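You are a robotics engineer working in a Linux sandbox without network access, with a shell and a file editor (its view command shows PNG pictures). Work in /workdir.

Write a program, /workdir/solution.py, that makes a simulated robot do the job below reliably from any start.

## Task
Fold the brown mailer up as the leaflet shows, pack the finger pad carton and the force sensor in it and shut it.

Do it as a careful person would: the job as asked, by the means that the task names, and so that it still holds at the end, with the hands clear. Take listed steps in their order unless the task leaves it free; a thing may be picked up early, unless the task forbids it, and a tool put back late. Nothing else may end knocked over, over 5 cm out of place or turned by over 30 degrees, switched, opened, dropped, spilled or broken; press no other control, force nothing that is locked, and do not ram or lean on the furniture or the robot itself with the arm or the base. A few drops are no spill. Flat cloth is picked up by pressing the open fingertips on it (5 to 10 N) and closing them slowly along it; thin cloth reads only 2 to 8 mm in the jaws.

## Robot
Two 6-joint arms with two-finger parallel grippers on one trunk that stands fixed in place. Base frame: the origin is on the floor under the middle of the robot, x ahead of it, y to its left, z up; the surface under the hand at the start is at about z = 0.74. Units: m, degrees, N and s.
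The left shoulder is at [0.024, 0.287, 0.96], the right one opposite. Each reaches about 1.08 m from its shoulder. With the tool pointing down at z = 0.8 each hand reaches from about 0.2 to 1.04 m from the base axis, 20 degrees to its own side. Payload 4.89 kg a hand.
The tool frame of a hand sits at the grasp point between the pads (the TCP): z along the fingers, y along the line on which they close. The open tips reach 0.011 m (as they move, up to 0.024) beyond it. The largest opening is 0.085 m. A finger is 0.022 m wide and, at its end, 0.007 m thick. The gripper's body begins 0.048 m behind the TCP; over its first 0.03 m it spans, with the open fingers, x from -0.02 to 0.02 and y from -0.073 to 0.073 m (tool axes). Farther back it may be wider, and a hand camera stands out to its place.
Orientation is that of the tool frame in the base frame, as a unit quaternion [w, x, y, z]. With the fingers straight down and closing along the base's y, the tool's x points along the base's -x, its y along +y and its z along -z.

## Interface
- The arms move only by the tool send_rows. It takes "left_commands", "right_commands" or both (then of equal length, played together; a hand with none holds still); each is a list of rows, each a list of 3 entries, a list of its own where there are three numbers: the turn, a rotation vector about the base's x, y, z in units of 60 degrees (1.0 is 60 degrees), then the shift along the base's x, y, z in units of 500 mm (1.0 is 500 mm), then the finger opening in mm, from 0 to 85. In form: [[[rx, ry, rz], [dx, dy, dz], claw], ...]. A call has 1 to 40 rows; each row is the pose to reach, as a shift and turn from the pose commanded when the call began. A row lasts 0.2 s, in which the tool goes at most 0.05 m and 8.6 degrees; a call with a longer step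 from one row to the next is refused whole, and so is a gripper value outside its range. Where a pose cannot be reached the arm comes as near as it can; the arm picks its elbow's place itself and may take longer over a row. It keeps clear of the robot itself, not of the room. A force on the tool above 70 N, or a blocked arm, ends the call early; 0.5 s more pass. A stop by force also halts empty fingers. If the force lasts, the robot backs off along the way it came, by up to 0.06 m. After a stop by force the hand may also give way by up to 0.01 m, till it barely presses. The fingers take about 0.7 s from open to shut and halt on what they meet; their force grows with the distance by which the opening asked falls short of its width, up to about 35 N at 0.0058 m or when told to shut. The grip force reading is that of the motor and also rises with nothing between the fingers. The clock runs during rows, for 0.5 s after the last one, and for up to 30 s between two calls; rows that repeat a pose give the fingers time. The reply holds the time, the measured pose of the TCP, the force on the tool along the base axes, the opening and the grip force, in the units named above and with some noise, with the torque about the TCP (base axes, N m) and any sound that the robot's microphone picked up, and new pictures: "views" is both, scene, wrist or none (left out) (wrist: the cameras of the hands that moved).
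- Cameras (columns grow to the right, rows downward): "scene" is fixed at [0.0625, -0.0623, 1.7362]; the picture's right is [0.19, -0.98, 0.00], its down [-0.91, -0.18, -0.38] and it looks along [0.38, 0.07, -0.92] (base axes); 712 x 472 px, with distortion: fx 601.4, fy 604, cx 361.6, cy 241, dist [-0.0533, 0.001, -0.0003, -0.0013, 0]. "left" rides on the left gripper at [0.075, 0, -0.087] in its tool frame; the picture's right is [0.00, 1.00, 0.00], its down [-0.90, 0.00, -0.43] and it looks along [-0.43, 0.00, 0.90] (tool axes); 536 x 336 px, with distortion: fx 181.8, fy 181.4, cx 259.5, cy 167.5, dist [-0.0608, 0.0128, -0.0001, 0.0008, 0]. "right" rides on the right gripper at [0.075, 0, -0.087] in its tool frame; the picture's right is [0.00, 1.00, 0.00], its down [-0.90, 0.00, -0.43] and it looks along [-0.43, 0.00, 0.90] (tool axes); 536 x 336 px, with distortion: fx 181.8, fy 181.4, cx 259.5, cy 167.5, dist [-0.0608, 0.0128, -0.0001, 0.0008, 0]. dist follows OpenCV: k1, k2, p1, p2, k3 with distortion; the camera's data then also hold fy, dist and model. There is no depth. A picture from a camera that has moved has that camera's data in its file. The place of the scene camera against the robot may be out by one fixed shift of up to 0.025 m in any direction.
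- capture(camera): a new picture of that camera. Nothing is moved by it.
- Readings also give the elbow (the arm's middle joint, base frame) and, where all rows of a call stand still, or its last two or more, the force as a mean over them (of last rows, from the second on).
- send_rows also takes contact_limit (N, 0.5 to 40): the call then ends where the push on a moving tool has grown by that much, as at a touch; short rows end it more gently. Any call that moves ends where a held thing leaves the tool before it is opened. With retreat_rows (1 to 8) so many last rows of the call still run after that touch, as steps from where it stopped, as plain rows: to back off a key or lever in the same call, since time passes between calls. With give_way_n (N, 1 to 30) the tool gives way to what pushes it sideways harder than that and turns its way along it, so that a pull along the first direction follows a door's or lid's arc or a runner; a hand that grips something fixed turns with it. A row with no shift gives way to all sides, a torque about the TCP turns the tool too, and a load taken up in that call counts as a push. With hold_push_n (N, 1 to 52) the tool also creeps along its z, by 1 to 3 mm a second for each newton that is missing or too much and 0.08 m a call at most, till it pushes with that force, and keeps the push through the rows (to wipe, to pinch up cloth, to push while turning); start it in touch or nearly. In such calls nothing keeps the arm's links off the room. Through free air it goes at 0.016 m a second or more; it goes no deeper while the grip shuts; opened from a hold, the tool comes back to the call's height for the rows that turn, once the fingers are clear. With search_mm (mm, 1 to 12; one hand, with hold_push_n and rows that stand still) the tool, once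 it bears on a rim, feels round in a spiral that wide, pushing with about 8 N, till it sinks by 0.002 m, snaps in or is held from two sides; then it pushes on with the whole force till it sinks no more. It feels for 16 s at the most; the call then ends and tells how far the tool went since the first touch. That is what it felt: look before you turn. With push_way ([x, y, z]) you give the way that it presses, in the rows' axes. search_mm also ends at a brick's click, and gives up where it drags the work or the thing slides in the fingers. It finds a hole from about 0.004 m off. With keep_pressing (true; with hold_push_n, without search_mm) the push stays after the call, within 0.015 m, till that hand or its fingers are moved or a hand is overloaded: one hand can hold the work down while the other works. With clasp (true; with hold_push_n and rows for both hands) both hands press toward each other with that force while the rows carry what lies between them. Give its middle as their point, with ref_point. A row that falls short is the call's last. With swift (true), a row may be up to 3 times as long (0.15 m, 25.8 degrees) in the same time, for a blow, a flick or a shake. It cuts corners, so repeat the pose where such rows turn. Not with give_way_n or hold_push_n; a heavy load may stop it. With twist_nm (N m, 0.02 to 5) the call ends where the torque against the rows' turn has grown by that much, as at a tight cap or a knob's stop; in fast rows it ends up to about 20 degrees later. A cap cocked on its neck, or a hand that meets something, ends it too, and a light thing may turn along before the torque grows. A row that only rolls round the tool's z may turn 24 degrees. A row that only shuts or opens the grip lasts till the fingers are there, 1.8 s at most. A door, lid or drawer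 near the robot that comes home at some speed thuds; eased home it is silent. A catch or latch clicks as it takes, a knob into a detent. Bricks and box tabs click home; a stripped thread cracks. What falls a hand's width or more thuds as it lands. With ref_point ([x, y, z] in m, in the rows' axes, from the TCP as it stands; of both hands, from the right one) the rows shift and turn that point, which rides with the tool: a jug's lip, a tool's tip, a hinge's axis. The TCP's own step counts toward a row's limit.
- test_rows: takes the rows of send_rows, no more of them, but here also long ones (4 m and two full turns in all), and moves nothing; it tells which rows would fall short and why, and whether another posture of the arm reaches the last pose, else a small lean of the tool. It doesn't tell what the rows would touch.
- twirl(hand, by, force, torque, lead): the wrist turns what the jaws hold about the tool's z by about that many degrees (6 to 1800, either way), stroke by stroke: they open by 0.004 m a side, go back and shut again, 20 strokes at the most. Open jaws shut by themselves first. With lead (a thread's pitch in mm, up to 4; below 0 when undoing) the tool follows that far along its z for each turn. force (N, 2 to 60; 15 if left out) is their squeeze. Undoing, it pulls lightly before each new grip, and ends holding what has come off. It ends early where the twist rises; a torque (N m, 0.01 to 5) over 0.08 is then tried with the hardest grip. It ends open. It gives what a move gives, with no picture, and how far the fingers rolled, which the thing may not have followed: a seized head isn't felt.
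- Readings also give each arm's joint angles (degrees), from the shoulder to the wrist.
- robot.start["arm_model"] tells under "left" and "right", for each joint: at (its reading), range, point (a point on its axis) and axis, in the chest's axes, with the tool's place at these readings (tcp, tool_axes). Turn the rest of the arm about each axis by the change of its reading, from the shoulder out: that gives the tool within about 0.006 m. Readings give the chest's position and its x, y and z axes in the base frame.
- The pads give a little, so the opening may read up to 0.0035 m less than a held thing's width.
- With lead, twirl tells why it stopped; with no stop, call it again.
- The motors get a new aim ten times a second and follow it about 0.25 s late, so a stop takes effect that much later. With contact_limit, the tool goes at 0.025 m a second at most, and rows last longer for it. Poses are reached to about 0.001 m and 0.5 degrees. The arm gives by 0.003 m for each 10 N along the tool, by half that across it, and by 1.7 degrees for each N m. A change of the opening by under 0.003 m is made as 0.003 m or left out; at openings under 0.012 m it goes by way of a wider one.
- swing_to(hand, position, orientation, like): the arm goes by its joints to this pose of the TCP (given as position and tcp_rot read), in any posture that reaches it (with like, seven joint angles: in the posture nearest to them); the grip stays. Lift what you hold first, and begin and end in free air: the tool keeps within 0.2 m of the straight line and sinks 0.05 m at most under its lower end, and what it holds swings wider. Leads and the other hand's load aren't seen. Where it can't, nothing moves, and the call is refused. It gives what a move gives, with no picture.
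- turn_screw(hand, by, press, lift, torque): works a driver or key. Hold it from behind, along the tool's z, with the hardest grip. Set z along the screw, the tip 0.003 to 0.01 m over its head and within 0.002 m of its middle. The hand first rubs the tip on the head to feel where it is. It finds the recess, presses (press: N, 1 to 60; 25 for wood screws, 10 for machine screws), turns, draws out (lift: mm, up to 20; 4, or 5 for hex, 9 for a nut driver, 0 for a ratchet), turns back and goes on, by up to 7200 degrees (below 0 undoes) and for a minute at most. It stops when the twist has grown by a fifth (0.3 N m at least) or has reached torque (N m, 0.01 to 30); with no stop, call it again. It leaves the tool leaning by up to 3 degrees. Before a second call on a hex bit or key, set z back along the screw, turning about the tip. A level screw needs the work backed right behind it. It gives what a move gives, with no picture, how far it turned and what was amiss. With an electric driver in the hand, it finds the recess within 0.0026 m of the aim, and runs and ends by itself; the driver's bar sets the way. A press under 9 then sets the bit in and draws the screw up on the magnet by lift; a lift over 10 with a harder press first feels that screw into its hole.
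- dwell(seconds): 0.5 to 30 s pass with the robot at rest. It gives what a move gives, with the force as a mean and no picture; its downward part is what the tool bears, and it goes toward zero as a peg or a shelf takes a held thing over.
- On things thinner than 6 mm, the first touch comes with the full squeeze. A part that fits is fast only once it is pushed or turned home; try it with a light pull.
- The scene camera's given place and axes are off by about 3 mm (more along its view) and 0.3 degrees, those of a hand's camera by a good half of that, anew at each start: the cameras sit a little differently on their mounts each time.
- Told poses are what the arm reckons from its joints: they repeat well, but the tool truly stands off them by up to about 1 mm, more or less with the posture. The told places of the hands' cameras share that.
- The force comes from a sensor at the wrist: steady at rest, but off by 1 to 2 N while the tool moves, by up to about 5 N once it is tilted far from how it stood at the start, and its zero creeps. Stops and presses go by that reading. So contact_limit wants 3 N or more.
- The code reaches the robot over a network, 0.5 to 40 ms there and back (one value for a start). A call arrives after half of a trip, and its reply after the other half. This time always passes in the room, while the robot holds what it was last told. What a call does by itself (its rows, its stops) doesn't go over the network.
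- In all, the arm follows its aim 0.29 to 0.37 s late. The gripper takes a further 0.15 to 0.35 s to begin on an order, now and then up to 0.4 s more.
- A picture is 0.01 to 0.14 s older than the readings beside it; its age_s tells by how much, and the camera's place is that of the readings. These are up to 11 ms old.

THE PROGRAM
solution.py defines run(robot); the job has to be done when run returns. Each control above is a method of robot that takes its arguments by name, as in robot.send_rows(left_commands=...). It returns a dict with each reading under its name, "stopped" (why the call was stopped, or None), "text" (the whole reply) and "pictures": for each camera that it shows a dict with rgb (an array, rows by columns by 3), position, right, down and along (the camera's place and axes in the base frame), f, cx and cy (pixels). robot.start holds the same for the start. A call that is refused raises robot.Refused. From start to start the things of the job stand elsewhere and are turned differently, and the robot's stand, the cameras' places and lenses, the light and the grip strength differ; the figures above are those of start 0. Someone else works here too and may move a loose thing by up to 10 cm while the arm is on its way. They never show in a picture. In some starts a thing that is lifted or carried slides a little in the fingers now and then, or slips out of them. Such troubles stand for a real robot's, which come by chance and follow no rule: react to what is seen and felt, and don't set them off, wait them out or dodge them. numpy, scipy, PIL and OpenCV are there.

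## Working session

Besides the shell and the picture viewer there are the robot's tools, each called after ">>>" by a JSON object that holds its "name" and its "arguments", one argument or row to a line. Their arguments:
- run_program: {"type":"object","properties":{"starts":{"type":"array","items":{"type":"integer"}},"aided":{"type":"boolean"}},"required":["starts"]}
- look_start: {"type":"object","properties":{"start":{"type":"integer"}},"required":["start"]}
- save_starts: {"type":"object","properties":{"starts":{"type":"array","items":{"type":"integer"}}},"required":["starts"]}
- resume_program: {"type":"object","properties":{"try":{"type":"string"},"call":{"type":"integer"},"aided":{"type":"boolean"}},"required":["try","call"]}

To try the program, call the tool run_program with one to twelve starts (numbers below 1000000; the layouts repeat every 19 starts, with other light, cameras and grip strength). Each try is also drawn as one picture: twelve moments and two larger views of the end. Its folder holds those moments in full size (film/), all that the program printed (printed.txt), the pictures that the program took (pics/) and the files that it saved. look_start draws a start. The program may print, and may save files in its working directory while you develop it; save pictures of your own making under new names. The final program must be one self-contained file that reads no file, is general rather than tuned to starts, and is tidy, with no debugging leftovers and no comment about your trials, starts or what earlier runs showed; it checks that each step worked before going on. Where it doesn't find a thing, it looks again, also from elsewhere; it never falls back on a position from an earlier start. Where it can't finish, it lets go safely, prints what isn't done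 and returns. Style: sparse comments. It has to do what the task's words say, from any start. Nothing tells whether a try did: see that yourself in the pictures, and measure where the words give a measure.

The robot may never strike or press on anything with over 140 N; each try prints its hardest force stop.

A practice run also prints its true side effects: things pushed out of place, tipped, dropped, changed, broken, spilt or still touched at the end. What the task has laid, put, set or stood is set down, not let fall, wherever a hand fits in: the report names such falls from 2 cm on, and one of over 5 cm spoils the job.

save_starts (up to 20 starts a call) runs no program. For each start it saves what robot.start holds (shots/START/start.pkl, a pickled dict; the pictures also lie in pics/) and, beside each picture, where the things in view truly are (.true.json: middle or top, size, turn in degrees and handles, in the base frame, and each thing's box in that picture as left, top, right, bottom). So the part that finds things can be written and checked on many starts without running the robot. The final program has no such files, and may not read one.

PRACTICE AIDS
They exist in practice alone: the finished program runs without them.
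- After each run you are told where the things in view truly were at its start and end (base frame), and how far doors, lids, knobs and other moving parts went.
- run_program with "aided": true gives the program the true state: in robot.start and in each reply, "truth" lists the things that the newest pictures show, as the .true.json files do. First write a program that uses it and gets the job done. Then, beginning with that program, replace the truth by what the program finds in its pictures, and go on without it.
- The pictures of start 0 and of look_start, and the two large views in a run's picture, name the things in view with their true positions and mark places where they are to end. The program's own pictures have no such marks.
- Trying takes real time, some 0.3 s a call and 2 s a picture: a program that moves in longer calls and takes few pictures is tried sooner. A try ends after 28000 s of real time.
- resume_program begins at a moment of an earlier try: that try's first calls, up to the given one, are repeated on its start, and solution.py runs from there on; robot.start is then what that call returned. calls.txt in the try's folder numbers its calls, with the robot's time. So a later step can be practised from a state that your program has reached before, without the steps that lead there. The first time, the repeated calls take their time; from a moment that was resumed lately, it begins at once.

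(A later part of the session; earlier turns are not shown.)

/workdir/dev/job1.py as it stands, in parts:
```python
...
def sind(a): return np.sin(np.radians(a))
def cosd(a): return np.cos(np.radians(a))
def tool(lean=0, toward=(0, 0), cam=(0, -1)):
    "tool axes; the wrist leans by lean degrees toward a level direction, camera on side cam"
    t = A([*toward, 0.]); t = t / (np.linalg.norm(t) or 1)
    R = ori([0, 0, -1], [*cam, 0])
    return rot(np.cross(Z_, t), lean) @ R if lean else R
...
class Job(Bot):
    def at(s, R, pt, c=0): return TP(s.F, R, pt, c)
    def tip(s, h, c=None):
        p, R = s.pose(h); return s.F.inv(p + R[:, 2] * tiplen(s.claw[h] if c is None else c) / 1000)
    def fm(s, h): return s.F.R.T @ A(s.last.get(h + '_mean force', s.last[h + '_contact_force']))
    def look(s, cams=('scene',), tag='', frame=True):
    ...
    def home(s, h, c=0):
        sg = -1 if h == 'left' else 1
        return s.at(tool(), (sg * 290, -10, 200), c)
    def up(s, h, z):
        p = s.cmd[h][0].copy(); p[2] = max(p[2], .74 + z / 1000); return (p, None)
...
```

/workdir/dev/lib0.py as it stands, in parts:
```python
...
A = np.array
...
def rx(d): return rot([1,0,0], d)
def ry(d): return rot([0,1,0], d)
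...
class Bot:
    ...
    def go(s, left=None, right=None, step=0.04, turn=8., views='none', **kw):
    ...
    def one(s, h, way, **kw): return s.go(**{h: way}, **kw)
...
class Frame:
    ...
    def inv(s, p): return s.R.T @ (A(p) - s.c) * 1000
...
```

View /workdir/runs/014_start7/film.png

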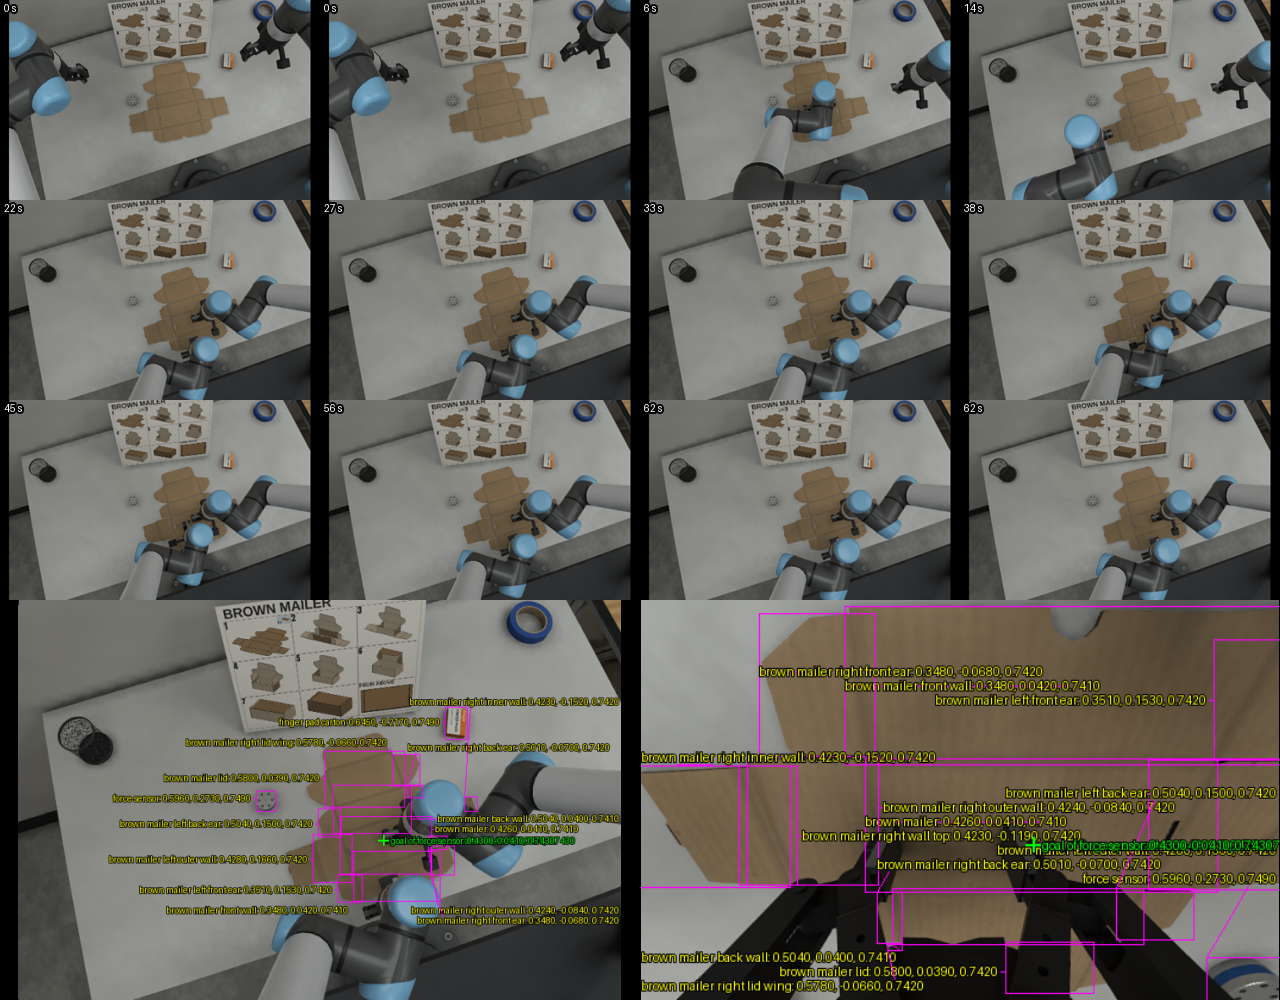

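```bash
cd /workdir && ls runs/*/pics | head -120; cat runs/009_start0/printed.txt | head -60; cat runs/010_start0/printed.txt | head -80
```

```text
runs/002_start0/pics:
000_left.json
000_left.png
000_right.json
000_right.png
000_scene.json
000_scene.png
003_left.json
003_left.png
006_left.json
006_left.png
008_left.json
008_left.png
010_left.json
010_left.png
012_left.json
012_left.png
015_left.json
015_left.png
018_left.json
018_left.png
021_left.json
021_left.png
023_left.json
023_left.png
025_left.json
025_left.png
028_left.json
028_left.png
030_left.json
030_left.png

runs/003_start0/pics:
000_left.json
000_left.png
000_right.json
000_right.png
000_scene.json
000_scene.png
052_scene.json
052_scene.png
054_scene.json
054_scene.png
055_left.json
055_left.png
057_scene.json
057_scene.png
058_left.json
058_left.png
060_scene.json
060_scene.png
061_left.json
061_left.png
063_scene.json
063_scene.png
064_left.json
064_left.png
066_scene.json
066_scene.png
067_left.json
067_left.png
069_scene.json
069_scene.png
070_left.json
070_left.png
072_scene.json
072_scene.png
073_left.json
073_left.png
075_scene.json
075_scene.png
076_left.json
076_left.png
078_scene.json
078_scene.png
079_left.json
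079_left.png
081_scene.json
081_scene.png
082_left.json
082_left.png
084_scene.json
084_scene.png
085_left.json
085_left.png
087_scene.json
087_scene.png
088_left.json
088_left.png
090_scene.json
090_scene.png
091_left.json
091_left.png
094_scene.json
094_scene.png
095_left.json
095_left.png

runs/004_start0/pics:
053_scene.json
053_scene.png
057_left.json
057_left.png
059_left.json
059_left.png
061_left.json
061_left.png
064_left.json
064_left.png
066_left.json
066_left.png
069_left.json
069_left.png
071_left.json
071_left.png
074_left.json
074_left.png
076_left.json
076_left.png
079_scene.json
STOP stopped in row 5 (left hand): the force on the tool changed by as much as was asked; the commanded pose now lies on the row's line, as far along as the tool got
pad table [ -24.8 -118.     0.6] [-0.3  0.4  0.4] None
pad -110 [ -24.9 -109.8    0.3] [ 1.5 -0.9  2.6] None
pad -109 [ -25.4 -109.4    0.3] [-0.2 -0.8  0.1] None
pad -108 [ -25.2 -108.9    0.2] [-1.9 -3.1  2.3] None
pad -107 [ -25.1 -108.3    0.2] [-1.2 -5.2  0.4] None
pad 1 [ -25.1 -108.1    1. ] [-1.1 -5.9 -0.4] 0.6
pad 2 [ -25.  -107.9    1.3] [-1.  -5.9 -0.3] 1.1
pad 4 [ -25.3 -108.     3.7] [-0.8 -5.5 -0.8] 3.0
pad 8 [ -25.4 -107.6    7.4] [-0.8 -5.4 -1.2] 5.4
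pad 16 [ -25.7 -105.7   14.4] [-1.6 -7.3 -1.1] 7.9
pad rel [ -25.5 -124.7   19.9] [-0.2  0.5 -0.1] -0.0
STOP stopped in row 5 (left hand): the force on the tool changed by as much as was asked; the commanded pose now lies on the row's line, as far along as the tool got
side table [ -25.2 -117.7   -0.1] [0.3 0.2 0.7] None
side -110 [ -24.4 -109.7    0. ] [-0.1 -0.2  0.7] None
side -109 [ -25.2 -109.3    0.3] [-0.  -0.3  0.6] None
side -108 [ -24.3 -108.1   -0.1] [-0.3 -0.2  2.5] None
side -107 [ -24.7 -107.8   -0.1] [-0.  -2.4  0.8] None
side 1 [ -25.  -107.8    0.6] [ 0.6 -2.9  0.5] 0.7
side 2 [ -25.  -107.8    1.2] [-1.3 -3.3 -0.1] 1.2
side 4 [ -25.1 -107.6    2.6] [-1.3 -2.9 -0.5] 2.3
side 8 [ -24.8 -107.3    6.9] [ 0.  -5.1 -1.5] 5.4
side 16 [ -25.2 -106.3   13.8] [-0.8 -7.7 -1.6] 7.8
side rel [ -24.9 -124.3   20. ] [-0.1  0.1  0.5] -0.0
STOP stopped in row 5 (left hand): the force on the tool changed by as much as was asked; the commanded pose now lies on the row's line, as far along as the tool got
back table [ -25.2 -117.8    0.9] [-0.3 -0.2  0.4] None
back -110 [ -24.7 -110.3    0.9] [-0.1 -0.7  0.3] None
back -109 [ -24.9 -109.9    0.7] [ 0.5 -1.5  2.5] None
back -108 [ -24.8 -107.8    0.6] [-0.2 -0.8  0. ] None
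back -107 [ -25.2 -107.5    1.1] [ 0.3 -0.7  0.1] None
back 1 [ -25.2 -107.4    1.1] [ 0.3 -0.3 -0.2] -0.0
back 2 [ -24.9 -107.4    1.9] [-0.3 -0.6  0. ] -0.0
back 4 [ -25.  -107.1    4.3] [ 0.3 -0.2  0. ] -0.0
back 8 [ -24.6 -106.2    8.4] [-0.3  0.   0. ] -0.0
back 16 [ -24.8 -103.4   16.7] [-0.4 -0.1 -0.2] -0.0
back rel [ -25.  -124.7   19.6] [-0.1 -0.1  0.1] -0.0
a [ -2.5 -12.8   0.3] 14.3 3.8 4
b [ -3.2 -14.8   4.4] 32.5 0.4 0
SHORT left 0.00807436754349458 ["left joints allow a turn about the tool's z of: [110.0, -230.0]"]
c [ -4.  -27.   13.3] 34.4 0.2 0
-70 [-1.2 -1.6  0.5] 24.9 0.2 0
rel [-1.7 -0.9  0.5] 24.9 0.2 0
-60 [-1.4 -2.  -0.3] 24.9 0.2 0
rel [-1.3 -1.6 -0.1] 24.9 0.2 0
-48 [-1.3 -1.4 -0.3] 24.9 0.2 0
rel [-1.2 -0.7  0. ] 24.9 0.2 0
-35 [-1.3 -2.1 -0.8] 24.9 0.2 0
rel [-1.5 -1.2  0.2] 24.9 0.2 0
later [-1.4 -1.1 -0.1] 24.8 0.2 0
```

```bash
cd /workdir && cat > dev/e5.py <<'EOF'
def run(robot):
    s = Job(robot)
    s.look(); h = 'left'
    s.go(left=[s.home('left')], right=[s.home('right')])
    R = tool()
    def free(way, **kw):
        for k in range(4):
            if not s.one(h, way, **kw)['stopped']: break
    for c, dz, d, step in ((70, 1.2, (-30, 0, 0), .01), (70, 1.2, (0, -30, 0), .01), (70, 7, (30, 0, 0), .01), (70, 7, (0, -30, 0), .003), (70, 3, (0, 0, 20), .01), (0, 3, (-30, 0, 0), .01), (70, 3, (0, -30, -14), .03)):
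        s.look(tag='before'); F0 = s.F
        s.one(h, [s.at(R, (0, 20, 60), c), s.at(R, (0, 20, 60), c), s.at(R, (0, 20, 8), c)])
        s.one(h, [s.at(R, (0, 20, 0), c)], step=.002, contact_limit=3)
        z = s.tip(h)[2]
        s.one(h, [s.at(R, (0, 20, z - dz), c)] * 4); print('press', z.round(1), s.fm(h).round(1))
        s.F = Frame(F0.c[:2] + A(d[:2]) / 1000, F0.yaw + d[2])
        free([s.at(R, (0, 20, z - dz), c)], step=step, turn=3); print(c, dz, d, 'want', s.F.c.round(3), round(s.F.yaw, 1), s.fm(h).round(1))
        p = s.up(h, 90); free([p])
        s.look((h,), 'after')
EOF
cat dev/lib0.py dev/job1.py dev/e5.py > solution.py
```

```text
(no output)
```

>>> {"name": "run_program", "arguments": {
  "starts": [7],
  "aided": true
}}

```text
start 7: the program ran to its end; ended at 61 s after 55 calls; force stops 1, the hardest at 70 N; side effects: none; picture: runs/015_start7/film.png
truly, at the start (base frame, m): brown mailer middle [0.472, 0.091, 0.741], turned -96.0 degrees; finger pad carton middle [0.645, -0.217, 0.749], turned 154.0 degrees; brown mailer inside top [0.476, 0.091, 0.743], turned -96.0 degrees; force sensor middle [0.596, 0.273, 0.749], turned 17.0 degrees; brown mailer right inner wall middle [0.451, -0.102, 0.741], turned to -0.0 degrees (shut 90.0, open 0.0); brown mailer right wall top middle [0.454, -0.068, 0.741], turned to -0.0 degrees (shut 90.0, open 0.0); brown mailer right back ear middle [0.536, -0.027, 0.741], turned to 0.0 degrees (shut 90.0, open 0.0); brown mailer right outer wall middle [0.458, -0.033, 0.741], turned to -0.0 degrees (shut 90.0, open 0.0); brown mailer right lid wing middle [0.613, -0.03, 0.741], turned to 0.0 degrees (shut 90.0, open 0.0); brown mailer left inner wall middle [0.493,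 0.284, 0.741], turned to -0.0 degrees (shut 90.0, open 0.0); brown mailer left wall top middle [0.489, 0.25, 0.741], turned to -0.0 degrees (shut 90.0, open 0.0); brown mailer right front ear middle [0.384, -0.01, 0.741], turned to -0.0 degrees (shut 90.0, open 0.0); brown mailer left back ear middle [0.56, 0.192, 0.741], turned to 0.0 degrees (shut 90.0, open 0.0); brown mailer left outer wall middle [0.485, 0.215, 0.741], turned to -0.0 degrees (shut 90.0, open 0.0); brown mailer left lid wing middle [0.636, 0.178, 0.741], turned to 0.0 degrees (shut 90.0, open 0.0); pen pot middle [0.848, 0.63, 0.789], turned -90.0 degrees
truly, at the end (base frame, m): brown mailer middle [0.473, 0.056, 0.742], turned -98.0 degrees; finger pad carton middle [0.645, -0.217, 0.749], turned 154.0 degrees; brown mailer inside top [0.477, 0.056, 0.743], turned -98.0 degrees; force sensor middle [0.596, 0.273, 0.749], turned 17.0 degrees; brown mailer back wall middle [0.551, 0.045, 0.742], turned to 0.0 degrees (shut 90.0, open 0.0); brown mailer front wall middle [0.396, 0.067, 0.742], turned to 0.2 degrees (shut 90.0, open 0.0); brown mailer right outer wall middle [0.456, -0.068, 0.742], turned to 0.0 degrees (shut 90.0, open 0.0); brown mailer right back ear middle [0.534, -0.064, 0.742], turned to 0.3 degrees (shut 90.0, open 0.0); brown mailer right front ear middle [0.382, -0.042, 0.742], turned to 0.3 degrees (shut 90.0, open 0.0); brown mailer lid middle [0.626, 0.035, 0.742], turned to 0.0 degrees (shut 90.0, open 0.0); brown mailer right wall top middle [0.451, -0.102, 0.742], turned to 0.0 degrees (shut 90.0, open 0.0); brown mailer left back ear middle [0.564, 0.154, 0.742], turned to 0.8 degrees (shut 90.0, open 0.0); brown mailer left outer wall middle [0.491, 0.18, 0.742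], turned to 0.1 degrees (shut 90.0, open 0.0); brown mailer right lid wing middle [0.611, -0.069, 0.742], turned to 0.0 degrees (shut 90.0, open 0.0); brown mailer left front ear middle [0.413, 0.176, 0.742], turned to 0.5 degrees (shut 90.0, open 0.0); brown mailer right inner wall middle [0.446, -0.136, 0.742], turned to -0.0 degrees (shut 90.0, open 0.0)
truly, parts that move: brown mailer right inner wall turns from 90 (shut) to 0 (open) degrees: -0 at the start, -0 to -0 on the way, -0 at the end; brown mailer right wall top turns from 90 (shut) to 0 (open) degrees: -0 at the start, -0 to -0 on the way, 0 at the end; brown mailer right back ear turns from 90 (shut) to 0 (open) degrees: 0 at the start, 0 to 0.3 on the way, 0.3 at the end; brown mailer right outer wall turns from 90 (shut) to 0 (open) degrees: -0 at the start, -0 to 0.2 on the way, 0 at the end; brown mailer right lid wing turns from 90 (shut) to 0 (open) degrees: 0 at the start, 0 to 0.1 on the way, 0 at the end; brown mailer left inner wall turns from 90 (shut) to 0 (open) degrees: -0 at the start, -0 to -0 on the way, -0 at the end; brown mailer left wall top turns from 90 (shut) to 0 (open) degrees: -0 at the start, -0.1 to -0 on the way, -0.1 at the end; brown mailer right front ear turns from 90 (shut) to 0 (open) degrees: -0 at the start, -0 to 0.3 on the way, 0.3 at the end
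 T ([0.472, 0.091, 0.741], -96.0, 0) {}
before T ([0.472, 0.091, 0.741], -96.0, 0) {}
STOP stopped in row 4 (left hand): the force on the tool changed by as much
press 3.4 [-0.3 -0.6  2.9]
70 1.2 (-30, 0, 0) want [0.442 0.091 0.74 ] -96.3 [-0.5  1.2  2.9]
after T ([0.458, 0.091, 0.742], -96.0, 0) {}
before T ([0.458, 0.091, 0.742], -96.0, 0) {}
STOP stopped in row 4 (left hand): the force on the tool changed by as much
press 3.4 [-0.7 -1.4  3.4]
70 1.2 (0, -30, 0) want [0.458 0.061 0.74 ] -95.9 [-1.8 -0.9  3.7]
after T ([0.459, 0.084, 0.742], -96.0, 0) {}
before T ([0.459, 0.084, 0.742], -96.0, 0) {}
STOP stopped in row 4 (left hand): the force on the tool changed by as much
SHORT left 0.0069
press 3.4 [-1.1 -1.2 15. ]
70 7 (30, 0, 0) want [0.489 0.084 0.74 ] -95.8 [-0.7 -5.1 10.9]
STOP stopped in row 2 (left hand): the held thing left the tool; the comman
after T ([0.483, 0.083, 0.742], -95.0, 0) {}
before T ([0.483, 0.083, 0.742], -95.0, 0) {}
STOP stopped in row 4 (left hand): the force on the tool changed by as much
SHORT left 0.0058
press 3.9 [ 1.  -0.9 14.3]
STOP stopped in row 9 (left hand): the force on the tool passed its limit a
SHORT left 0.0058
70 7 (0, -30, 0) want [0.483 0.053 0.74 ] -95.2 [-7.1 -3.  17.2]
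STOP stopped in row 2 (left hand): the held thing left the tool; the comman
after T ([0.483, 0.07, 0.742], -95.0, 0) {'lbe': 0.8}
before T ([0.483, 0.07, 0.742], -95.0, 0) {'lbe': 0.8}
STOP stopped in row 4 (left hand): the force on the tool changed by as much
press 3.7 [-0.6  0.7  6.5]
70 3 (0, 0, 20) want [0.483 0.07  0.74 ] -74.9 [ 1.4 -1.1  6.2]
after T ([0.483, 0.071, 0.742], -95.0, 0) {'lbe': 0.8}
before T ([0.483, 0.071, 0.742], -95.0, 0) {'lbe': 0.8}
STOP stopped in row 4 (left hand): the force on the tool changed by as much
press 3.1 [ 1.8 -2.2  7.8]
0 3 (-30, 0, 0) want [0.453 0.071 0.74 ] -94.8 [-0.6  2.5  4.3]
after T ([0.469, 0.07, 0.742], -95.0, 0) {'lbe': 0.8}
before T ([0.469, 0.07, 0.742], -95.0, 0) {'lbe': 0.8}
STOP stopped in row 4 (left hand): the force on the tool changed by as much
press 3.6 [-0.2 -1.4  6.7]
70 3 (0, -30, -14) want [0.469 0.04  0.74 ] -108.6 [-2.5 -2.3  9.2]
STOP stopped in row 2 (left hand): the held thing left the tool; the comman
after T ([0.473, 0.056, 0.742], -98.0, 0) {'lbe': 0.8}
```

```bash
cd /workdir
cat > dev/e6.py <<'EOF'
def run(robot):
    s = Job(robot)
    s.look(); h = 'left'
    s.go(left=[s.home('left', 85)], right=[s.home('right')])
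    R = tool(cam=(1, 0))
    s.one(h, [s.at(R, (-216, 0, 60), 85)]); s.look((h,))
    s.one(h, [s.at(R, (-245, 0, 30), 85), s.at(R, (-245, 0, 6), 85)])
    s.one(h, [s.at(R, (-245, 0, -3), 85)], step=.002, contact_limit=3)
    z = s.tip(h)[2]; print(z)
    s.one(h, [s.at(R, (-245, 0, z + 1.2), 85), s.at(R, (-219, 0, z + 1.2), 85)] + [(None, None)] * 2, step=.006); print(s.tip(h), s.fm(h))
    s.look((h,), frame=False)
    s.one(h, [(None, None, 78)]); print(s.last['left_opening'], s.last['left_gripper_force'], s.fm(h), s.last['text'][-300:])
    s.look((h,), frame=False)
    p0 = s.F.inv(s.cmd[h][0])
    s.F = Frame((.405, 0), -90)
    s.one(h, [(s.F.p(*(p0 + [0, 0, 2])), s.F.R @ R)], step=.015, turn=3); print(s.last['left_opening'], s.fm(h))
    s.look(('scene', h), 'moved', frame=False)
    for dz in (25, 50, 80):
        s.one(h, [(s.F.p(*(p0 + [0, 0, dz])), s.F.R @ R)], step=.015); s.one(h, [(None, None)] * 3); print(s.last['left_opening'], s.fm(h), s.last['left_wrist_torque'])
        s.look(('scene',), 'lift', frame=False); print({k: t['centre'][2] for k, t in s.th.items()})
    s.one(h, [(s.F.p(*(p0 + [0, 0, 1])), s.F.R @ R)], step=.015)
    s.one(h, [(None, None, 85)]); s.one(h, [s.up(h, 100)])
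    s.look(('scene', h), 'end')
EOF
cat dev/lib0.py dev/job1.py dev/e6.py > solution.py
```

```text
(no output)
```

>>> {"name": "run_program", "arguments": {
  "starts": [7],
  "aided": true
}}

```text
start 7: the program crashed; ended at 17 s after 16 calls; force stops 0; side effects: spares mailer left inner is still touched; picture: runs/016_start7/film.png
truly, at the start (base frame, m): brown mailer middle [0.472, 0.091, 0.741], turned -96.0 degrees; finger pad carton middle [0.645, -0.217, 0.749], turned 154.0 degrees; brown mailer inside top [0.476, 0.091, 0.743], turned -96.0 degrees; force sensor middle [0.596, 0.273, 0.749], turned 17.0 degrees; brown mailer right inner wall middle [0.451, -0.102, 0.741], turned to -0.0 degrees (shut 90.0, open 0.0); brown mailer right wall top middle [0.454, -0.068, 0.741], turned to -0.0 degrees (shut 90.0, open 0.0); brown mailer right back ear middle [0.536, -0.027, 0.741], turned to 0.0 degrees (shut 90.0, open 0.0); brown mailer right outer wall middle [0.458, -0.033, 0.741], turned to -0.0 degrees (shut 90.0, open 0.0); brown mailer right lid wing middle [0.613, -0.03, 0.741], turned to 0.0 degrees (shut 90.0, open 0.0); brown mailer left inner wall middle [0.493, 0.284, 0.741], turned to -0.0 degrees (shut 90.0, open 0.0); brown mailer left wall top middle [0.489, 0.25, 0.741], turned to -0.0 degrees (shut 90.0, open 0.0); brown mailer right front ear middle [0.384, -0.01, 0.741], turned to -0.0 degrees (shut 90.0, open 0.0); brown mailer left back ear middle [0.56, 0.192, 0.741], turned to 0.0 degrees (shut 90.0, open 0.0); brown mailer left outer wall middle [0.485, 0.215, 0.741], turned to -0.0 degrees (shut 90.0, open 0.0); brown mailer left lid wing middle [0.636, 0.178, 0.741], turned to 0.0 degrees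 (shut 90.0, open 0.0); pen pot middle [0.848, 0.63, 0.789], turned -90.0 degrees
truly, at the end (base frame, m): brown mailer middle [0.405, 0.0, 0.753], turned -90.0 degrees; finger pad carton middle [0.645, -0.217, 0.749], turned 154.0 degrees; brown mailer inside top [0.409, 0.0, 0.755], turned -90.0 degrees; force sensor middle [0.596, 0.273, 0.749], turned 17.0 degrees; brown mailer left inner wall middle [0.405, 0.194, 0.766], turned to -2.8 degrees (shut 90.0, open 0.0); brown mailer left wall top middle [0.405, 0.16, 0.766], turned to -2.4 degrees (shut 90.0, open 0.0); brown mailer left outer wall middle [0.405, 0.125, 0.763], turned to 0.8 degrees (shut 90.0, open 0.0); brown mailer left front ear middle [0.328, 0.11, 0.762], turned to 0.0 degrees (shut 90.0, open 0.0); brown mailer left back ear middle [0.481, 0.11, 0.761], turned to 0.0 degrees (shut 90.0, open 0.0); brown mailer left lid wing middle [0.558, 0.105, 0.761], turned to 0.0 degrees (shut 90.0, open 0.0); brown mailer right inner wall middle [0.405, -0.193, 0.742], turned to 0.5 degrees (shut 90.0, open 0.0); brown mailer right wall top middle [0.405, -0.159, 0.743], turned to 0.6 degrees (shut 90.0, open 0.0); brown mailer right outer wall middle [0.405, -0.124, 0.745], turned to 2.0 degrees (shut 90.0, open 0.0); brown mailer front wall middle [0.327, 0.0, 0.753], turned to 0.1 degrees (shut 90.0, open 0.0); brown mailer back wall middle [0.483, 0.0, 0.753], turned to -0.2 degrees (shut 90.0, open 0.0); brown mailer right back ear middle [0.481, -0.109, 0.744], turned to 0.1 degrees (shut 90.0, open 0.0)
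truly, parts that move: brown mailer right inner wall turns from 90 (shut) to 0 (open) degrees: -0 at the start, -0 to 0.5 on the way, 0.5 at the end; brown mailer right wall top turns from 90 (shut) to 0 (open) degrees: -0 at the start, -0 to 0.6 on the way, 0.6 at the end; brown mailer right back ear turns from 90 (shut) to 0 (open) degrees: 0 at the start, 0 to 0.1 on the way, 0.1 at the end; brown mailer right outer wall turns from 90 (shut) to 0 (open) degrees: -0 at the start, -0 to 2 on the way, 2 at the end; brown mailer right lid wing turns from 90 (shut) to 0 (open) degrees: 0 at the start, 0 to 0 on the way, 0 at the end; brown mailer left inner wall turns from 90 (shut) to 0 (open) degrees: -0 at the start, -2.8 to -0 on the way, -2.8 at the end; brown mailer left wall top turns from 90 (shut) to 0 (open) degrees: -0 at the start, -2.4 to -0 on the way, -2.4 at the end; brown mailer right front ear turns from 90 (shut) to 0 (open) degrees: -0 at the start, -0 to -0 on the way, -0 at the end
 T ([0.472, 0.091, 0.741], -96.0, 0) {}
 T ([0.472, 0.091, 0.741], -96.0, 0) {}
STOP stopped in row 5 (left hand): the force on the tool changed by as much
0.49999999999994493
[-219.4069   -0.1191    1.2   ] [-0.8445  0.2693  0.16  ]
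 T ([0.472, 0.091, 0.741], -96.0, 0) {}
0.0828 15.5 [-0.9913  0.3236  0.87  ] ng: 0.0
right_gripper_force: 16.2
right_joint angles: [13.1, -5.0, 0.0, 121.9, 116.7, 89.9, 19.3]
right_elbow: [0.0221, -0.422, 1.3829]
left joints allow a turn about the tool's z of: [250.0, -90.0]
chest position: [-0.0001, -0.0, 0.96]
chest axes: [[1.0, 0.0, 0.0], [0.0, 1.0, 0.0], [0.0, 0.0, 1.0]]
 T ([0.472, 0.091, 0.742], -96.0, 0) {}
0.0828 [-0.8 -0.3  0.1]
moved T ([0.405, 0.0, 0.742], -90.0, 0) {'liw': -0.7, 'low': 0.9}
0.0828 [-0.35 -0.74 -0.33] [-0.06, -0.05, -0.03]
lift T ([0.405, 0.0, 0.753], -90.0, 4) {'liw': -2.8, 'lwt': -2.4, 'low': 0.8, 'rwt': 0.6, 'row': 2.0}
Traceback (most recent call last):
  File "solution.py", line 178, in run
    s.look(('scene',), 'lift', frame=False); print({k: t['centre'][2] for k, t in s.th.items()})
                                                       ~^^^^^^^^^^
KeyError: 'centre'
```

```bash
cd /workdir
cat > dev/job3.py <<'EOF'
SIDE = dict(left=-1, right=1); OTHER = dict(left='right', right='left')
def wall_tool(h, a, swing=0):
    "tool gripping the front wall folded by a, the wrist swung to the hand's own side"
    return rx(90 - a) @ ry(SIDE[h] * swing) @ tool(cam=(SIDE[h], 0))
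def wall_point(a, r, x): return A([x, -46.4 - r * cosd(a), 1.5 + r * sind(a)])
class Job3(Job):
    def wall(s, h, a, x, r, c, swing=0, shift=(0, 0, 0)):
        return s.at(wall_tool(h, a, swing), wall_point(a, r, x) + shift, c)
    def info(s, tag, *hs):
        print(tag, *[(h[0], s.tip(h).round(1).tolist(), s.fm(h).round(1).tolist(), round(s.last[h + '_opening'] * 1000, 1)) for h in hs])
    def pinch(s, h):
        g = SIDE[h]; R = tool(cam=(-g, 0))
        s.one(h, [s.at(R, (g * 245, 0, 60), 85), s.at(R, (g * 245, 0, 6), 85)])
        s.one(h, [s.at(R, (g * 245, 0, -3), 85)], step=.002, contact_limit=3)
        z = s.tip(h)[2] + 1.2
        s.one(h, [s.at(R, (g * 245, 0, z), 85), s.at(R, (g * 219, 0, z), 85), (None, None), (None, None, 78)], step=.006)
        s.info('pinch', h)
        return s.F.inv(s.cmd[h][0]), s.F.R @ s.F.R.T @ R
def s_front(s, x0):
    s.look()
    s.go(left=[s.home('left', 85)], right=[s.home('right')])
    p0, R = s.pinch('left')
    s.F = Frame((x0, 0), -90)
    hold = lambda dz, c=None: (s.F.p(*(p0 + [0, 0, dz])), s.F.R @ R, c)
    s.one('left', [hold(2), hold(80)], step=.015, turn=3)
    W = lambda a, c, shift=(0, 0, 0), r=43: s.wall('right', a, 25, r, c, 0, shift)
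    s.one('right', [W(45, 60, (60, -70, 110)), W(45, 60, (0, -65, 5))])
    s.one('right', [W(45, 60)], step=.015)
    s.look(('right', 'scene'), 'fork', False)
    s.one('left', [hold(15)], step=.015)
    s.one('right', [W(45, c) for c in (50, 40, 30, 20, 10, 0)] + [(None, None)] * 2); s.info('forked', 'left', 'right')
    s.look(('right', 'scene'), 'shut', False)
    s.one('left', [hold(1), hold(1, 85)], step=.015); s.one('left', [s.up('left', 80), s.home('left')])
    s.one('right', [W(a, 0) for a in range(50, 91, 5)] + [(None, None)] * 2); s.info('90', 'right')
    s.look(('scene', 'right'), '90', False)
    s.one('right', [W(a, 0) for a in range(95, 126, 5)] + [(None, None)] * 3); s.info('125', 'right'); print(s.last['right_wrist_torque'])
    s.look(('scene', 'right'), '125', False)
    s.one('right', [W(a, 0) for a in range(120, 84, -5)] + [W(85, 25), W(85, 25), W(85, 25)])
    s.look(('scene', 'right'), 'rest', False)
def run(robot):
    s = Job3(robot)
    s_front(s, .41)
EOF
cat dev/lib0.py dev/job1.py dev/job3.py > solution.py
```

```text
(no output)
```

>>> {"name": "run_program", "arguments": {
  "starts": [7],
  "aided": true
}}

```text
start 7: the program ran to its end; ended at 44 s after 25 calls; force stops 0; side effects: spares mailer front is still touched; picture: runs/017_start7/film.png
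truly, at the start (base frame, m): brown mailer middle [0.472, 0.091, 0.741], turned -96.0 degrees; finger pad carton middle [0.645, -0.217, 0.749], turned 154.0 degrees; brown mailer inside top [0.476, 0.091, 0.743], turned -96.0 degrees; force sensor middle [0.596, 0.273, 0.749], turned 17.0 degrees; brown mailer right inner wall middle [0.451, -0.102, 0.741], turned to -0.0 degrees (shut 90.0, open 0.0); brown mailer right wall top middle [0.454, -0.068, 0.741], turned to -0.0 degrees (shut 90.0, open 0.0); brown mailer right back ear middle [0.536, -0.027, 0.741], turned to 0.0 degrees (shut 90.0, open 0.0); brown mailer right outer wall middle [0.458, -0.033, 0.741], turned to -0.0 degrees (shut 90.0, open 0.0); brown mailer right lid wing middle [0.613, -0.03, 0.741], turned to 0.0 degrees (shut 90.0, open 0.0); brown mailer left inner wall middle [0.493, 0.284, 0.741], turned to -0.0 degrees (shut 90.0, open 0.0); brown mailer left wall top middle [0.489, 0.25, 0.741], turned to -0.0 degrees (shut 90.0, open 0.0); brown mailer right front ear middle [0.384, -0.01, 0.741], turned to -0.0 degrees (shut 90.0, open 0.0); brown mailer left back ear middle [0.56, 0.192, 0.741], turned to 0.0 degrees (shut 90.0, open 0.0); brown mailer left outer wall middle [0.485, 0.215, 0.741], turned to -0.0 degrees (shut 90.0, open 0.0); brown mailer left lid wing middle [0.636, 0.178, 0.741], turned to 0.0 degrees (shut 90.0, open 0.0); pen pot middle [0.848, 0.63, 0.789], turned -90.0 degrees
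truly, at the end (base frame, m): brown mailer middle [0.418, -0.002, 0.743], turned -90.0 degrees; finger pad carton middle [0.645, -0.217, 0.749], turned 154.0 degrees; brown mailer inside top [0.422, -0.002, 0.744], turned -90.0 degrees; force sensor middle [0.596, 0.273, 0.749], turned 17.0 degrees; brown mailer front wall middle [0.359, -0.003, 0.773], turned to 66.1 degrees (shut 90.0, open 0.0); brown mailer right front ear middle [0.36, -0.113, 0.771], turned to 0.2 degrees (shut 90.0, open 0.0); brown mailer right outer wall middle [0.418, -0.128, 0.743], turned to -0.0 degrees (shut 90.0, open 0.0); brown mailer left front ear middle [0.359, 0.107, 0.771], turned to 0.0 degrees (shut 90.0, open 0.0); brown mailer back wall middle [0.496, -0.002, 0.742], turned to 1.3 degrees (shut 90.0, open 0.0); brown mailer right wall top middle [0.419, -0.162, 0.743], turned to 0.9 degrees (shut 90.0, open 0.0); brown mailer left outer wall middle [0.417, 0.123, 0.743], turned to -0.0 degrees (shut 90.0, open 0.0); brown mailer right back ear middle [0.495, -0.112, 0.742], turned to 0.1 degrees (shut 90.0, open 0.0); brown mailer right inner wall middle [0.419, -0.196, 0.744], turned to 0.9 degrees (shut 90.0, open 0.0); brown mailer left back ear middle [0.493, 0.108, 0.742], turned to 0.0 degrees (shut 90.0, open 0.0); brown mailer left wall top middle [0.416, 0.157, 0.743], turned to 1.0 degrees (shut 90.0, open 0.0); brown mailer lid middle [0.572, -0.001, 0.742], turned to 0.4 degrees (shut 90.0, open 0.0)
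truly, parts that move: brown mailer right inner wall turns from 90 (shut) to 0 (open) degrees: -0 at the start, -0 to 0.9 on the way, 0.9 at the end; brown mailer right wall top turns from 90 (shut) to 0 (open) degrees: -0 at the start, -0 to 1.1 on the way, 0.9 at the end; brown mailer right back ear turns from 90 (shut) to 0 (open) degrees: 0 at the start, 0 to 0.1 on the way, 0.1 at the end; brown mailer right outer wall turns from 90 (shut) to 0 (open) degrees: -0 at the start, -0.5 to 1.8 on the way, -0 at the end; brown mailer right lid wing turns from 90 (shut) to 0 (open) degrees: 0 at the start, 0 to 0 on the way, 0 at the end; brown mailer left inner wall turns from 90 (shut) to 0 (open) degrees: -0 at the start, -5.3 to 2.3 on the way, 1 at the end; brown mailer left wall top turns from 90 (shut) to 0 (open) degrees: -0 at the start, -4.9 to 2.1 on the way, 1 at the end; brown mailer right front ear turns from 90 (shut) to 0 (open) degrees: -0 at the start, -0 to 0.2 on the way, 0.2 at the end
 T ([0.472, 0.091, 0.741], -96.0, 0) {}
STOP stopped in row 5 (left hand): the force on the tool changed by as much
pinch ('l', [-219.3, 0.1, -0.9], [-0.7, -0.2, 0.6], 82.8)
REACH ["right hand out of reach, approached as far as the arm can: row 17 (row 17: the arm would meet the robot's body; short by 0.013 m and 0.0 degrees)"]
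fork T ([0.409, 0.003, 0.786], -90.0, 13) {'liw': -5.0, 'lwt': -4.6, 'low': -1.1, 'row': 1.8, 'rwt': 0.8, 'riw': 0.6}
forked ('l', [-219.6, -0.4, 13.9], [-0.8, -0.3, 0.2], 82.8) ('r', [25.3, -76.7, 31.8], [-0.2, 0.4, 0.3], 7.2)
shut T ([0.412, -0.001, 0.752], -89.0, 1) {'fw': 33.3, 'low': 0.9, 'rwt': 0.9, 'bw': -1.0}
90 ('r', [25.5, -46.4, 45.3], [-0.1, 0.2, 1.4], 6.7)
90 T ([0.419, -0.002, 0.745], -90.0, 4) {'fw': 75.8, 'bw': 3.8, 'rwt': 0.9, 'riw': 0.9, 'lwt': 1.0}
125 ('r', [24.8, -21.6, 36.9], [0.1, 1.0, 2.4], 4.3)
[-0.06, -0.1, 0.01]
125 T ([0.416, -0.002, 0.743], -90.0, 2) {'fw': 119.2, 'bw': 1.7, 'rwt': 0.9, 'riw': 0.9, 'lwt': 1.0}
rest T ([0.418, -0.002, 0.743], -90.0, 1) {'fw': 66.1, 'bw': 1.3, 'rwt': 0.9, 'riw': 0.9, 'lwt': 1.0}
```

```bash
cd /workdir && python3 - <<'EOF'
import json,glob,numpy as np
for k in range(19):
    t=json.load(open(glob.glob(f'shots/{k}/pics/*scene.true.json')[0]))['things']
    d={x['name']:x for x in t}
    f=lambda n:(d[n]['centre'][:2],d[n]['yaw']) if n in d else None
    print(k,f('brown mailer'),f('finger pad carton'),f('force sensor'),f('leaflet'),f('pen pot'),[ (n,d[n]['centre'][:2]) for n in d if 'tape' in n])
EOF
cat > dev/e7.py <<'EOF'
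def run(robot):
    s = Job3(robot); x0 = .42
    s.look()
    s.go(left=[s.home('left', 85)], right=[s.home('right')])
    p0, R = s.pinch('left')
    s.F = Frame((x0, 0), -90)
    hold = lambda dz, c=None: (s.F.p(*(p0 + [0, 0, dz])), s.F.R @ R, c)
    s.one('left', [hold(2), hold(80)], step=.015, turn=3)
    W = lambda a, c, shift=(0, 0, 0), r=36: s.wall('right', a, 25, r, c, 0, shift)
    s.one('right', [W(45, 60, (60, -50, 110), 43), W(45, 60, (0, -50, 5), 43)])
    s.one('right', [W(45, 60, r=43)], step=.015)
    s.one('left', [hold(15)], step=.015)
    s.one('right', [W(45, c, r=43) for c in (50, 40, 30, 20, 10, 0)] + [(None, None)] * 2); s.info('forked', 'left', 'right')
    s.one('left', [hold(1), hold(1, 85)], step=.015); s.one('left', [s.up('left', 80), s.home('left')])
    s.one('right', [W(a, 0, r=43) for a in range(50, 116, 5)] + [W(a, 0, r=43) for a in range(110, 59, -10)] + [W(60, 30, r=43)] * 3)
    s.look(('scene', 'right'), 'rest')
    for peak, t, back in ((125, 0, 75), (125, 5, 75), (125, 20, 75), (135, 2, 85), (145, 2, 90)):
        a0 = s.th['front wall']['now']
        s.one('right', [W(a0, 30), W(a0, 30), W(a0, 0)])
        s.one('right', [W(a, 0) for a in np.linspace(a0, peak, 12)] + [(None, None)] * 3); s.info(peak, 'right'); print(s.last['right_wrist_torque'])
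        if t: robot.dwell(seconds=t)
        s.look(('scene', 'right'), 'peak', False)
        s.one('right', [W(a, 0) for a in np.linspace(peak, back, 8)] + [W(back, 30)] * 3)
        s.look(('scene', 'right'), 'rest')
EOF
cat dev/lib0.py dev/job1.py dev/job3.py dev/e7.py > solution.py
```

```text
0 ([0.385, -0.017], -104.0) ([0.449, -0.263], -13.0) ([0.269, 0.245], 85.0) ([0.805, 0.055], -94.0) None []
1 ([0.435, 0.168], -53.0) ([0.466, -0.112], 170.0) ([0.541, 0.466], -179.0) None None []
2 ([0.443, 0.109], -108.0) ([0.451, -0.216], -5.0) ([0.448, 0.352], -107.0) None None []
3 ([0.522, 0.125], -58.0) ([0.652, -0.215], -12.0) ([0.494, 0.393], 1.0) None None []
4 ([0.421, -0.067], -56.0) ([0.632, -0.222], -90.0) ([0.478, 0.326], -65.0) ([0.834, -0.099], -84.0) None []
5 ([0.513, -0.052], -39.0) ([0.466, -0.257], -93.0) ([0.489, 0.221], -32.0) None None []
6 ([0.501, 0.109], -56.0) ([0.53, -0.185], -90.0) ([0.501, 0.348], -162.0) None None []
7 ([0.472, 0.091], -96.0) ([0.645, -0.217], 154.0) ([0.596, 0.273], 17.0) None ([0.848, 0.63], -90.0) []
8 ([0.497, -0.137], -19.0) ([0.406, -0.34], -156.0) ([0.467, 0.164], 25.0) ([0.887, -0.179], -93.0) None []
9 ([0.482, -0.079], -77.0) ([0.653, -0.235], -155.0) ([0.59, 0.217], -120.0) None None []
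10 ([0.461, 0.027], -125.0) ([0.597, -0.273], -7.0) ([0.329, 0.274], 161.0) ([0.826, -0.077], -101.0) ([0.848, 0.58], -90.0) []
11 ([0.531, -0.105], -11.0) ([0.483, -0.358], -108.0) ([0.519, 0.28], -84.0) None None []
12 ([0.544, -0.073], -63.0) ([0.476, -0.302], -92.0) ([0.63, 0.203], 157.0) None None []
13 ([0.534, -0.009], 118.0) ([0.42, -0.347], -6.0) ([0.428, 0.228], -7.0) None None []
14 ([0.385, -0.097], -98.0) ([0.488, -0.315], -12.0) ([0.512, 0.138], -30.0) ([0.79, -0.082], -96.0) None []
15 ([0.517, 0.167], -112.0) ([0.588, -0.102], -30.0) ([0.558, 0.434], -85.0) None None []
16 ([0.418, -0.077], -128.0) ([0.437, -0.371], -172.0) ([0.524, 0.235], 82.0) ([0.795, -0.009], -87.0) None []
17 ([0.496, -0.086], -136.0) ([0.345, -0.324], 14.0) ([0.391, 0.266], -115.0) ([0.848, 0.057], -87.0) None [('masking tape', [0.848, -0.56])]
18 ([0.543, -0.007], -134.0) ([0.59, -0.306], 15.0) ([0.545, 0.309], -125.0) None None []
```

>>> {"name": "run_program", "arguments": {
  "starts": [7],
  "aided": true
}}

```text
start 7: the program ran to its end; ended at 120 s after 54 calls; force stops 0; side effects: none; picture: runs/018_start7/film.png
truly, at the start (base frame, m): brown mailer middle [0.472, 0.091, 0.741], turned -96.0 degrees; finger pad carton middle [0.645, -0.217, 0.749], turned 154.0 degrees; brown mailer inside top [0.476, 0.091, 0.743], turned -96.0 degrees; force sensor middle [0.596, 0.273, 0.749], turned 17.0 degrees; brown mailer right inner wall middle [0.451, -0.102, 0.741], turned to -0.0 degrees (shut 90.0, open 0.0); brown mailer right wall top middle [0.454, -0.068, 0.741], turned to -0.0 degrees (shut 90.0, open 0.0); brown mailer right back ear middle [0.536, -0.027, 0.741], turned to 0.0 degrees (shut 90.0, open 0.0); brown mailer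 right outer wall middle [0.458, -0.033, 0.741], turned to -0.0 degrees (shut 90.0, open 0.0); brown mailer right lid wing middle [0.613, -0.03, 0.741], turned to 0.0 degrees (shut 90.0, open 0.0); brown mailer left inner wall middle [0.493, 0.284, 0.741], turned to -0.0 degrees (shut 90.0, open 0.0); brown mailer left wall top middle [0.489, 0.25, 0.741], turned to -0.0 degrees (shut 90.0, open 0.0); brown mailer right front ear middle [0.384, -0.01, 0.741], turned to -0.0 degrees (shut 90.0, open 0.0); brown mailer left back ear middle [0.56, 0.192, 0.741], turned to 0.0 degrees (shut 90.0, open 0.0); brown mailer left outer wall middle [0.485, 0.215, 0.741], turned to -0.0 degrees (shut 90.0, open 0.0); brown mailer left lid wing middle [0.636, 0.178, 0.741], turned to 0.0 degrees (shut 90.0, open 0.0); pen pot middle [0.848, 0.63, 0.789], turned -90.0 degrees
truly, at the end (base frame, m): brown mailer middle [0.42, -0.002, 0.742], turned -90.0 degrees; finger pad carton middle [0.645, -0.217, 0.749], turned 154.0 degrees; brown mailer inside top [0.424, -0.002, 0.743], turned -90.0 degrees; force sensor middle [0.596, 0.273, 0.749], turned 17.0 degrees; brown mailer front wall middle [0.37, -0.001, 0.773], turned to 83.8 degrees (shut 90.0, open 0.0); brown mailer right front ear middle [0.369, -0.112, 0.771], turned to -1.0 degrees (shut 90.0, open 0.0); brown mailer right outer wall middle [0.419, -0.127, 0.742], turned to 0.1 degrees (shut 90.0, open 0.0); brown mailer left front ear middle [0.371, 0.109, 0.771], turned to -1.0 degrees (shut 90.0, open 0.0); brown mailer back wall middle [0.498, -0.002, 0.742], turned to -0.0 degrees (shut 90.0, open 0.0); brown mailer right wall top middle [0.419, -0.162, 0.742], turned to 0.8 degrees (shut 90.0, open 0.0);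 brown mailer right back ear middle [0.496, -0.112, 0.742], turned to 0.1 degrees (shut 90.0, open 0.0); brown mailer left outer wall middle [0.421, 0.123, 0.742], turned to 0.0 degrees (shut 90.0, open 0.0); brown mailer right inner wall middle [0.419, -0.196, 0.743], turned to 0.8 degrees (shut 90.0, open 0.0); brown mailer left back ear middle [0.497, 0.108, 0.742], turned to 0.1 degrees (shut 90.0, open 0.0); brown mailer left wall top middle [0.421, 0.158, 0.742], turned to 0.1 degrees (shut 90.0, open 0.0); brown mailer lid middle [0.575, -0.003, 0.742], turned to 0.0 degrees (shut 90.0, open 0.0)
truly, parts that move: brown mailer right inner wall turns from 90 (shut) to 0 (open) degrees: -0 at the start, -0 to 0.9 on the way, 0.8 at the end; brown mailer right wall top turns from 90 (shut) to 0 (open) degrees: -0 at the start, -0 to 1.2 on the way, 0.8 at the end; brown mailer right back ear turns from 90 (shut) to 0 (open) degrees: 0 at the start, 0 to 0.1 on the way, 0.1 at the end; brown mailer right outer wall turns from 90 (shut) to 0 (open) degrees: -0 at the start, -0.7 to 1.8 on the way, 0.1 at the end; brown mailer right lid wing turns from 90 (shut) to 0 (open) degrees: 0 at the start, 0 to 0.5 on the way, 0.4 at the end; brown mailer left inner wall turns from 90 (shut) to 0 (open) degrees: -0 at the start, -5.3 to 1.9 on the way, 0.3 at the end; brown mailer left wall top turns from 90 (shut) to 0 (open) degrees: -0 at the start, -4.9 to 1.8 on the way, 0.1 at the end; brown mailer right front ear turns from 90 (shut) to 0 (open) degrees: -0 at the start, -14.4 to 0.3 on the way, -1 at the end
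 T ([0.472, 0.091, 0.741], -96.0, 0) {}
STOP stopped in row 5 (left hand): the force on the tool changed by as much
pinch ('l', [-218.5, -0.6, -0.7], [-0.7, -0.0, 0.7], 82.8)
forked ('l', [-218.6, -1.2, 13.9], [1.5, -1.9, -0.2], 82.8) ('r', [24.6, -76.0, 31.5], [-2.3, 2.0, 0.6], 4.3)
rest T ([0.416, -0.001, 0.742], -90.0, 0) {'fw': 51.7, 'rwt': 0.8, 'riw': 0.9}
125 ('r', [24.6, -25.3, 30.9], [-0.4, 0.0, 2.7], 3.2)
[-0.18, -0.07, 0.0]
peak T ([0.417, -0.001, 0.742], -90.0, 0) {'fw': 124.1, 'rwt': 0.8, 'riw': 0.9}
rest T ([0.417, -0.001, 0.742], -90.0, 0) {'fw': 64.7, 'rwt': 0.8, 'riw': 0.9}
125 ('r', [24.9, -25.0, 30.8], [-0.3, 0.8, 2.1], 2.9)
[-0.09, -0.05, 0.05]
peak T ([0.418, -0.001, 0.742], -90.0, 0) {'fw': 124.1, 'rwt': 0.8, 'riw': 0.8}
rest T ([0.417, -0.001, 0.741], -90.0, 0) {'fw': 72.6, 'rwt': 0.8, 'riw': 0.8}
125 ('r', [24.7, -25.2, 31.3], [-0.3, 0.8, 2.1], 2.9)
[0.13, -0.08, -0.01]
peak T ([0.418, -0.001, 0.742], -90.0, 1) {'fw': 124.0, 'rwt': 0.8, 'riw': 0.8}
rest T ([0.419, -0.001, 0.742], -90.0, 0) {'fw': 73.2, 'rwt': 0.8, 'riw': 0.8}
135 ('r', [24.4, -20.1, 27.1], [-0.6, 0.3, 2.5], 2.9)
[-0.02, -0.13, 0.04]
peak T ([0.42, 0.0, 0.742], -90.0, 0) {'fw': 134.1, 'rwt': 0.8, 'riw': 0.8}
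rest T ([0.419, -0.001, 0.742], -90.0, 0) {'fw': 78.3, 'rwt': 0.8, 'riw': 0.8}
145 ('r', [24.3, -16.0, 24.2], [-1.3, -0.9, 10.2], 3.6)
[-0.16, -0.35, 0.06]
peak T ([0.421, -0.001, 0.742], -90.0, 0) {'fw': 143.4, 'rfe': -14.4, 'lfe': -14.4, 'rwt': 0.8, 'riw': 0.8}
rest T ([0.42, -0.002, 0.742], -90.0, 0) {'fw': 83.8, 'rfe': -1.0, 'lfe': -1.0, 'rwt': 0.8, 'riw': 0.8}
```

```bash
cd /workdir
python3 - <<'EOF'
s=open('/workdir/dev/e7.py').read()
s=s.replace("((125, 0, 75), (125, 5, 75), (125, 20, 75), (135, 2, 85), (145, 2, 90))","((140, 6, 90), (155, 6, 100))").replace("range(50, 116, 5)","range(50, 101, 5)").replace("range(110, 59, -10)","range(90, 59, -10)").replace("; print(s.last['right_wrist_torque'])","")
open('/workdir/dev/e7.py','w').write(s)
EOF
cat dev/lib0.py dev/job1.py dev/job3.py dev/e7.py > solution.py
```

```text
(no output)
```

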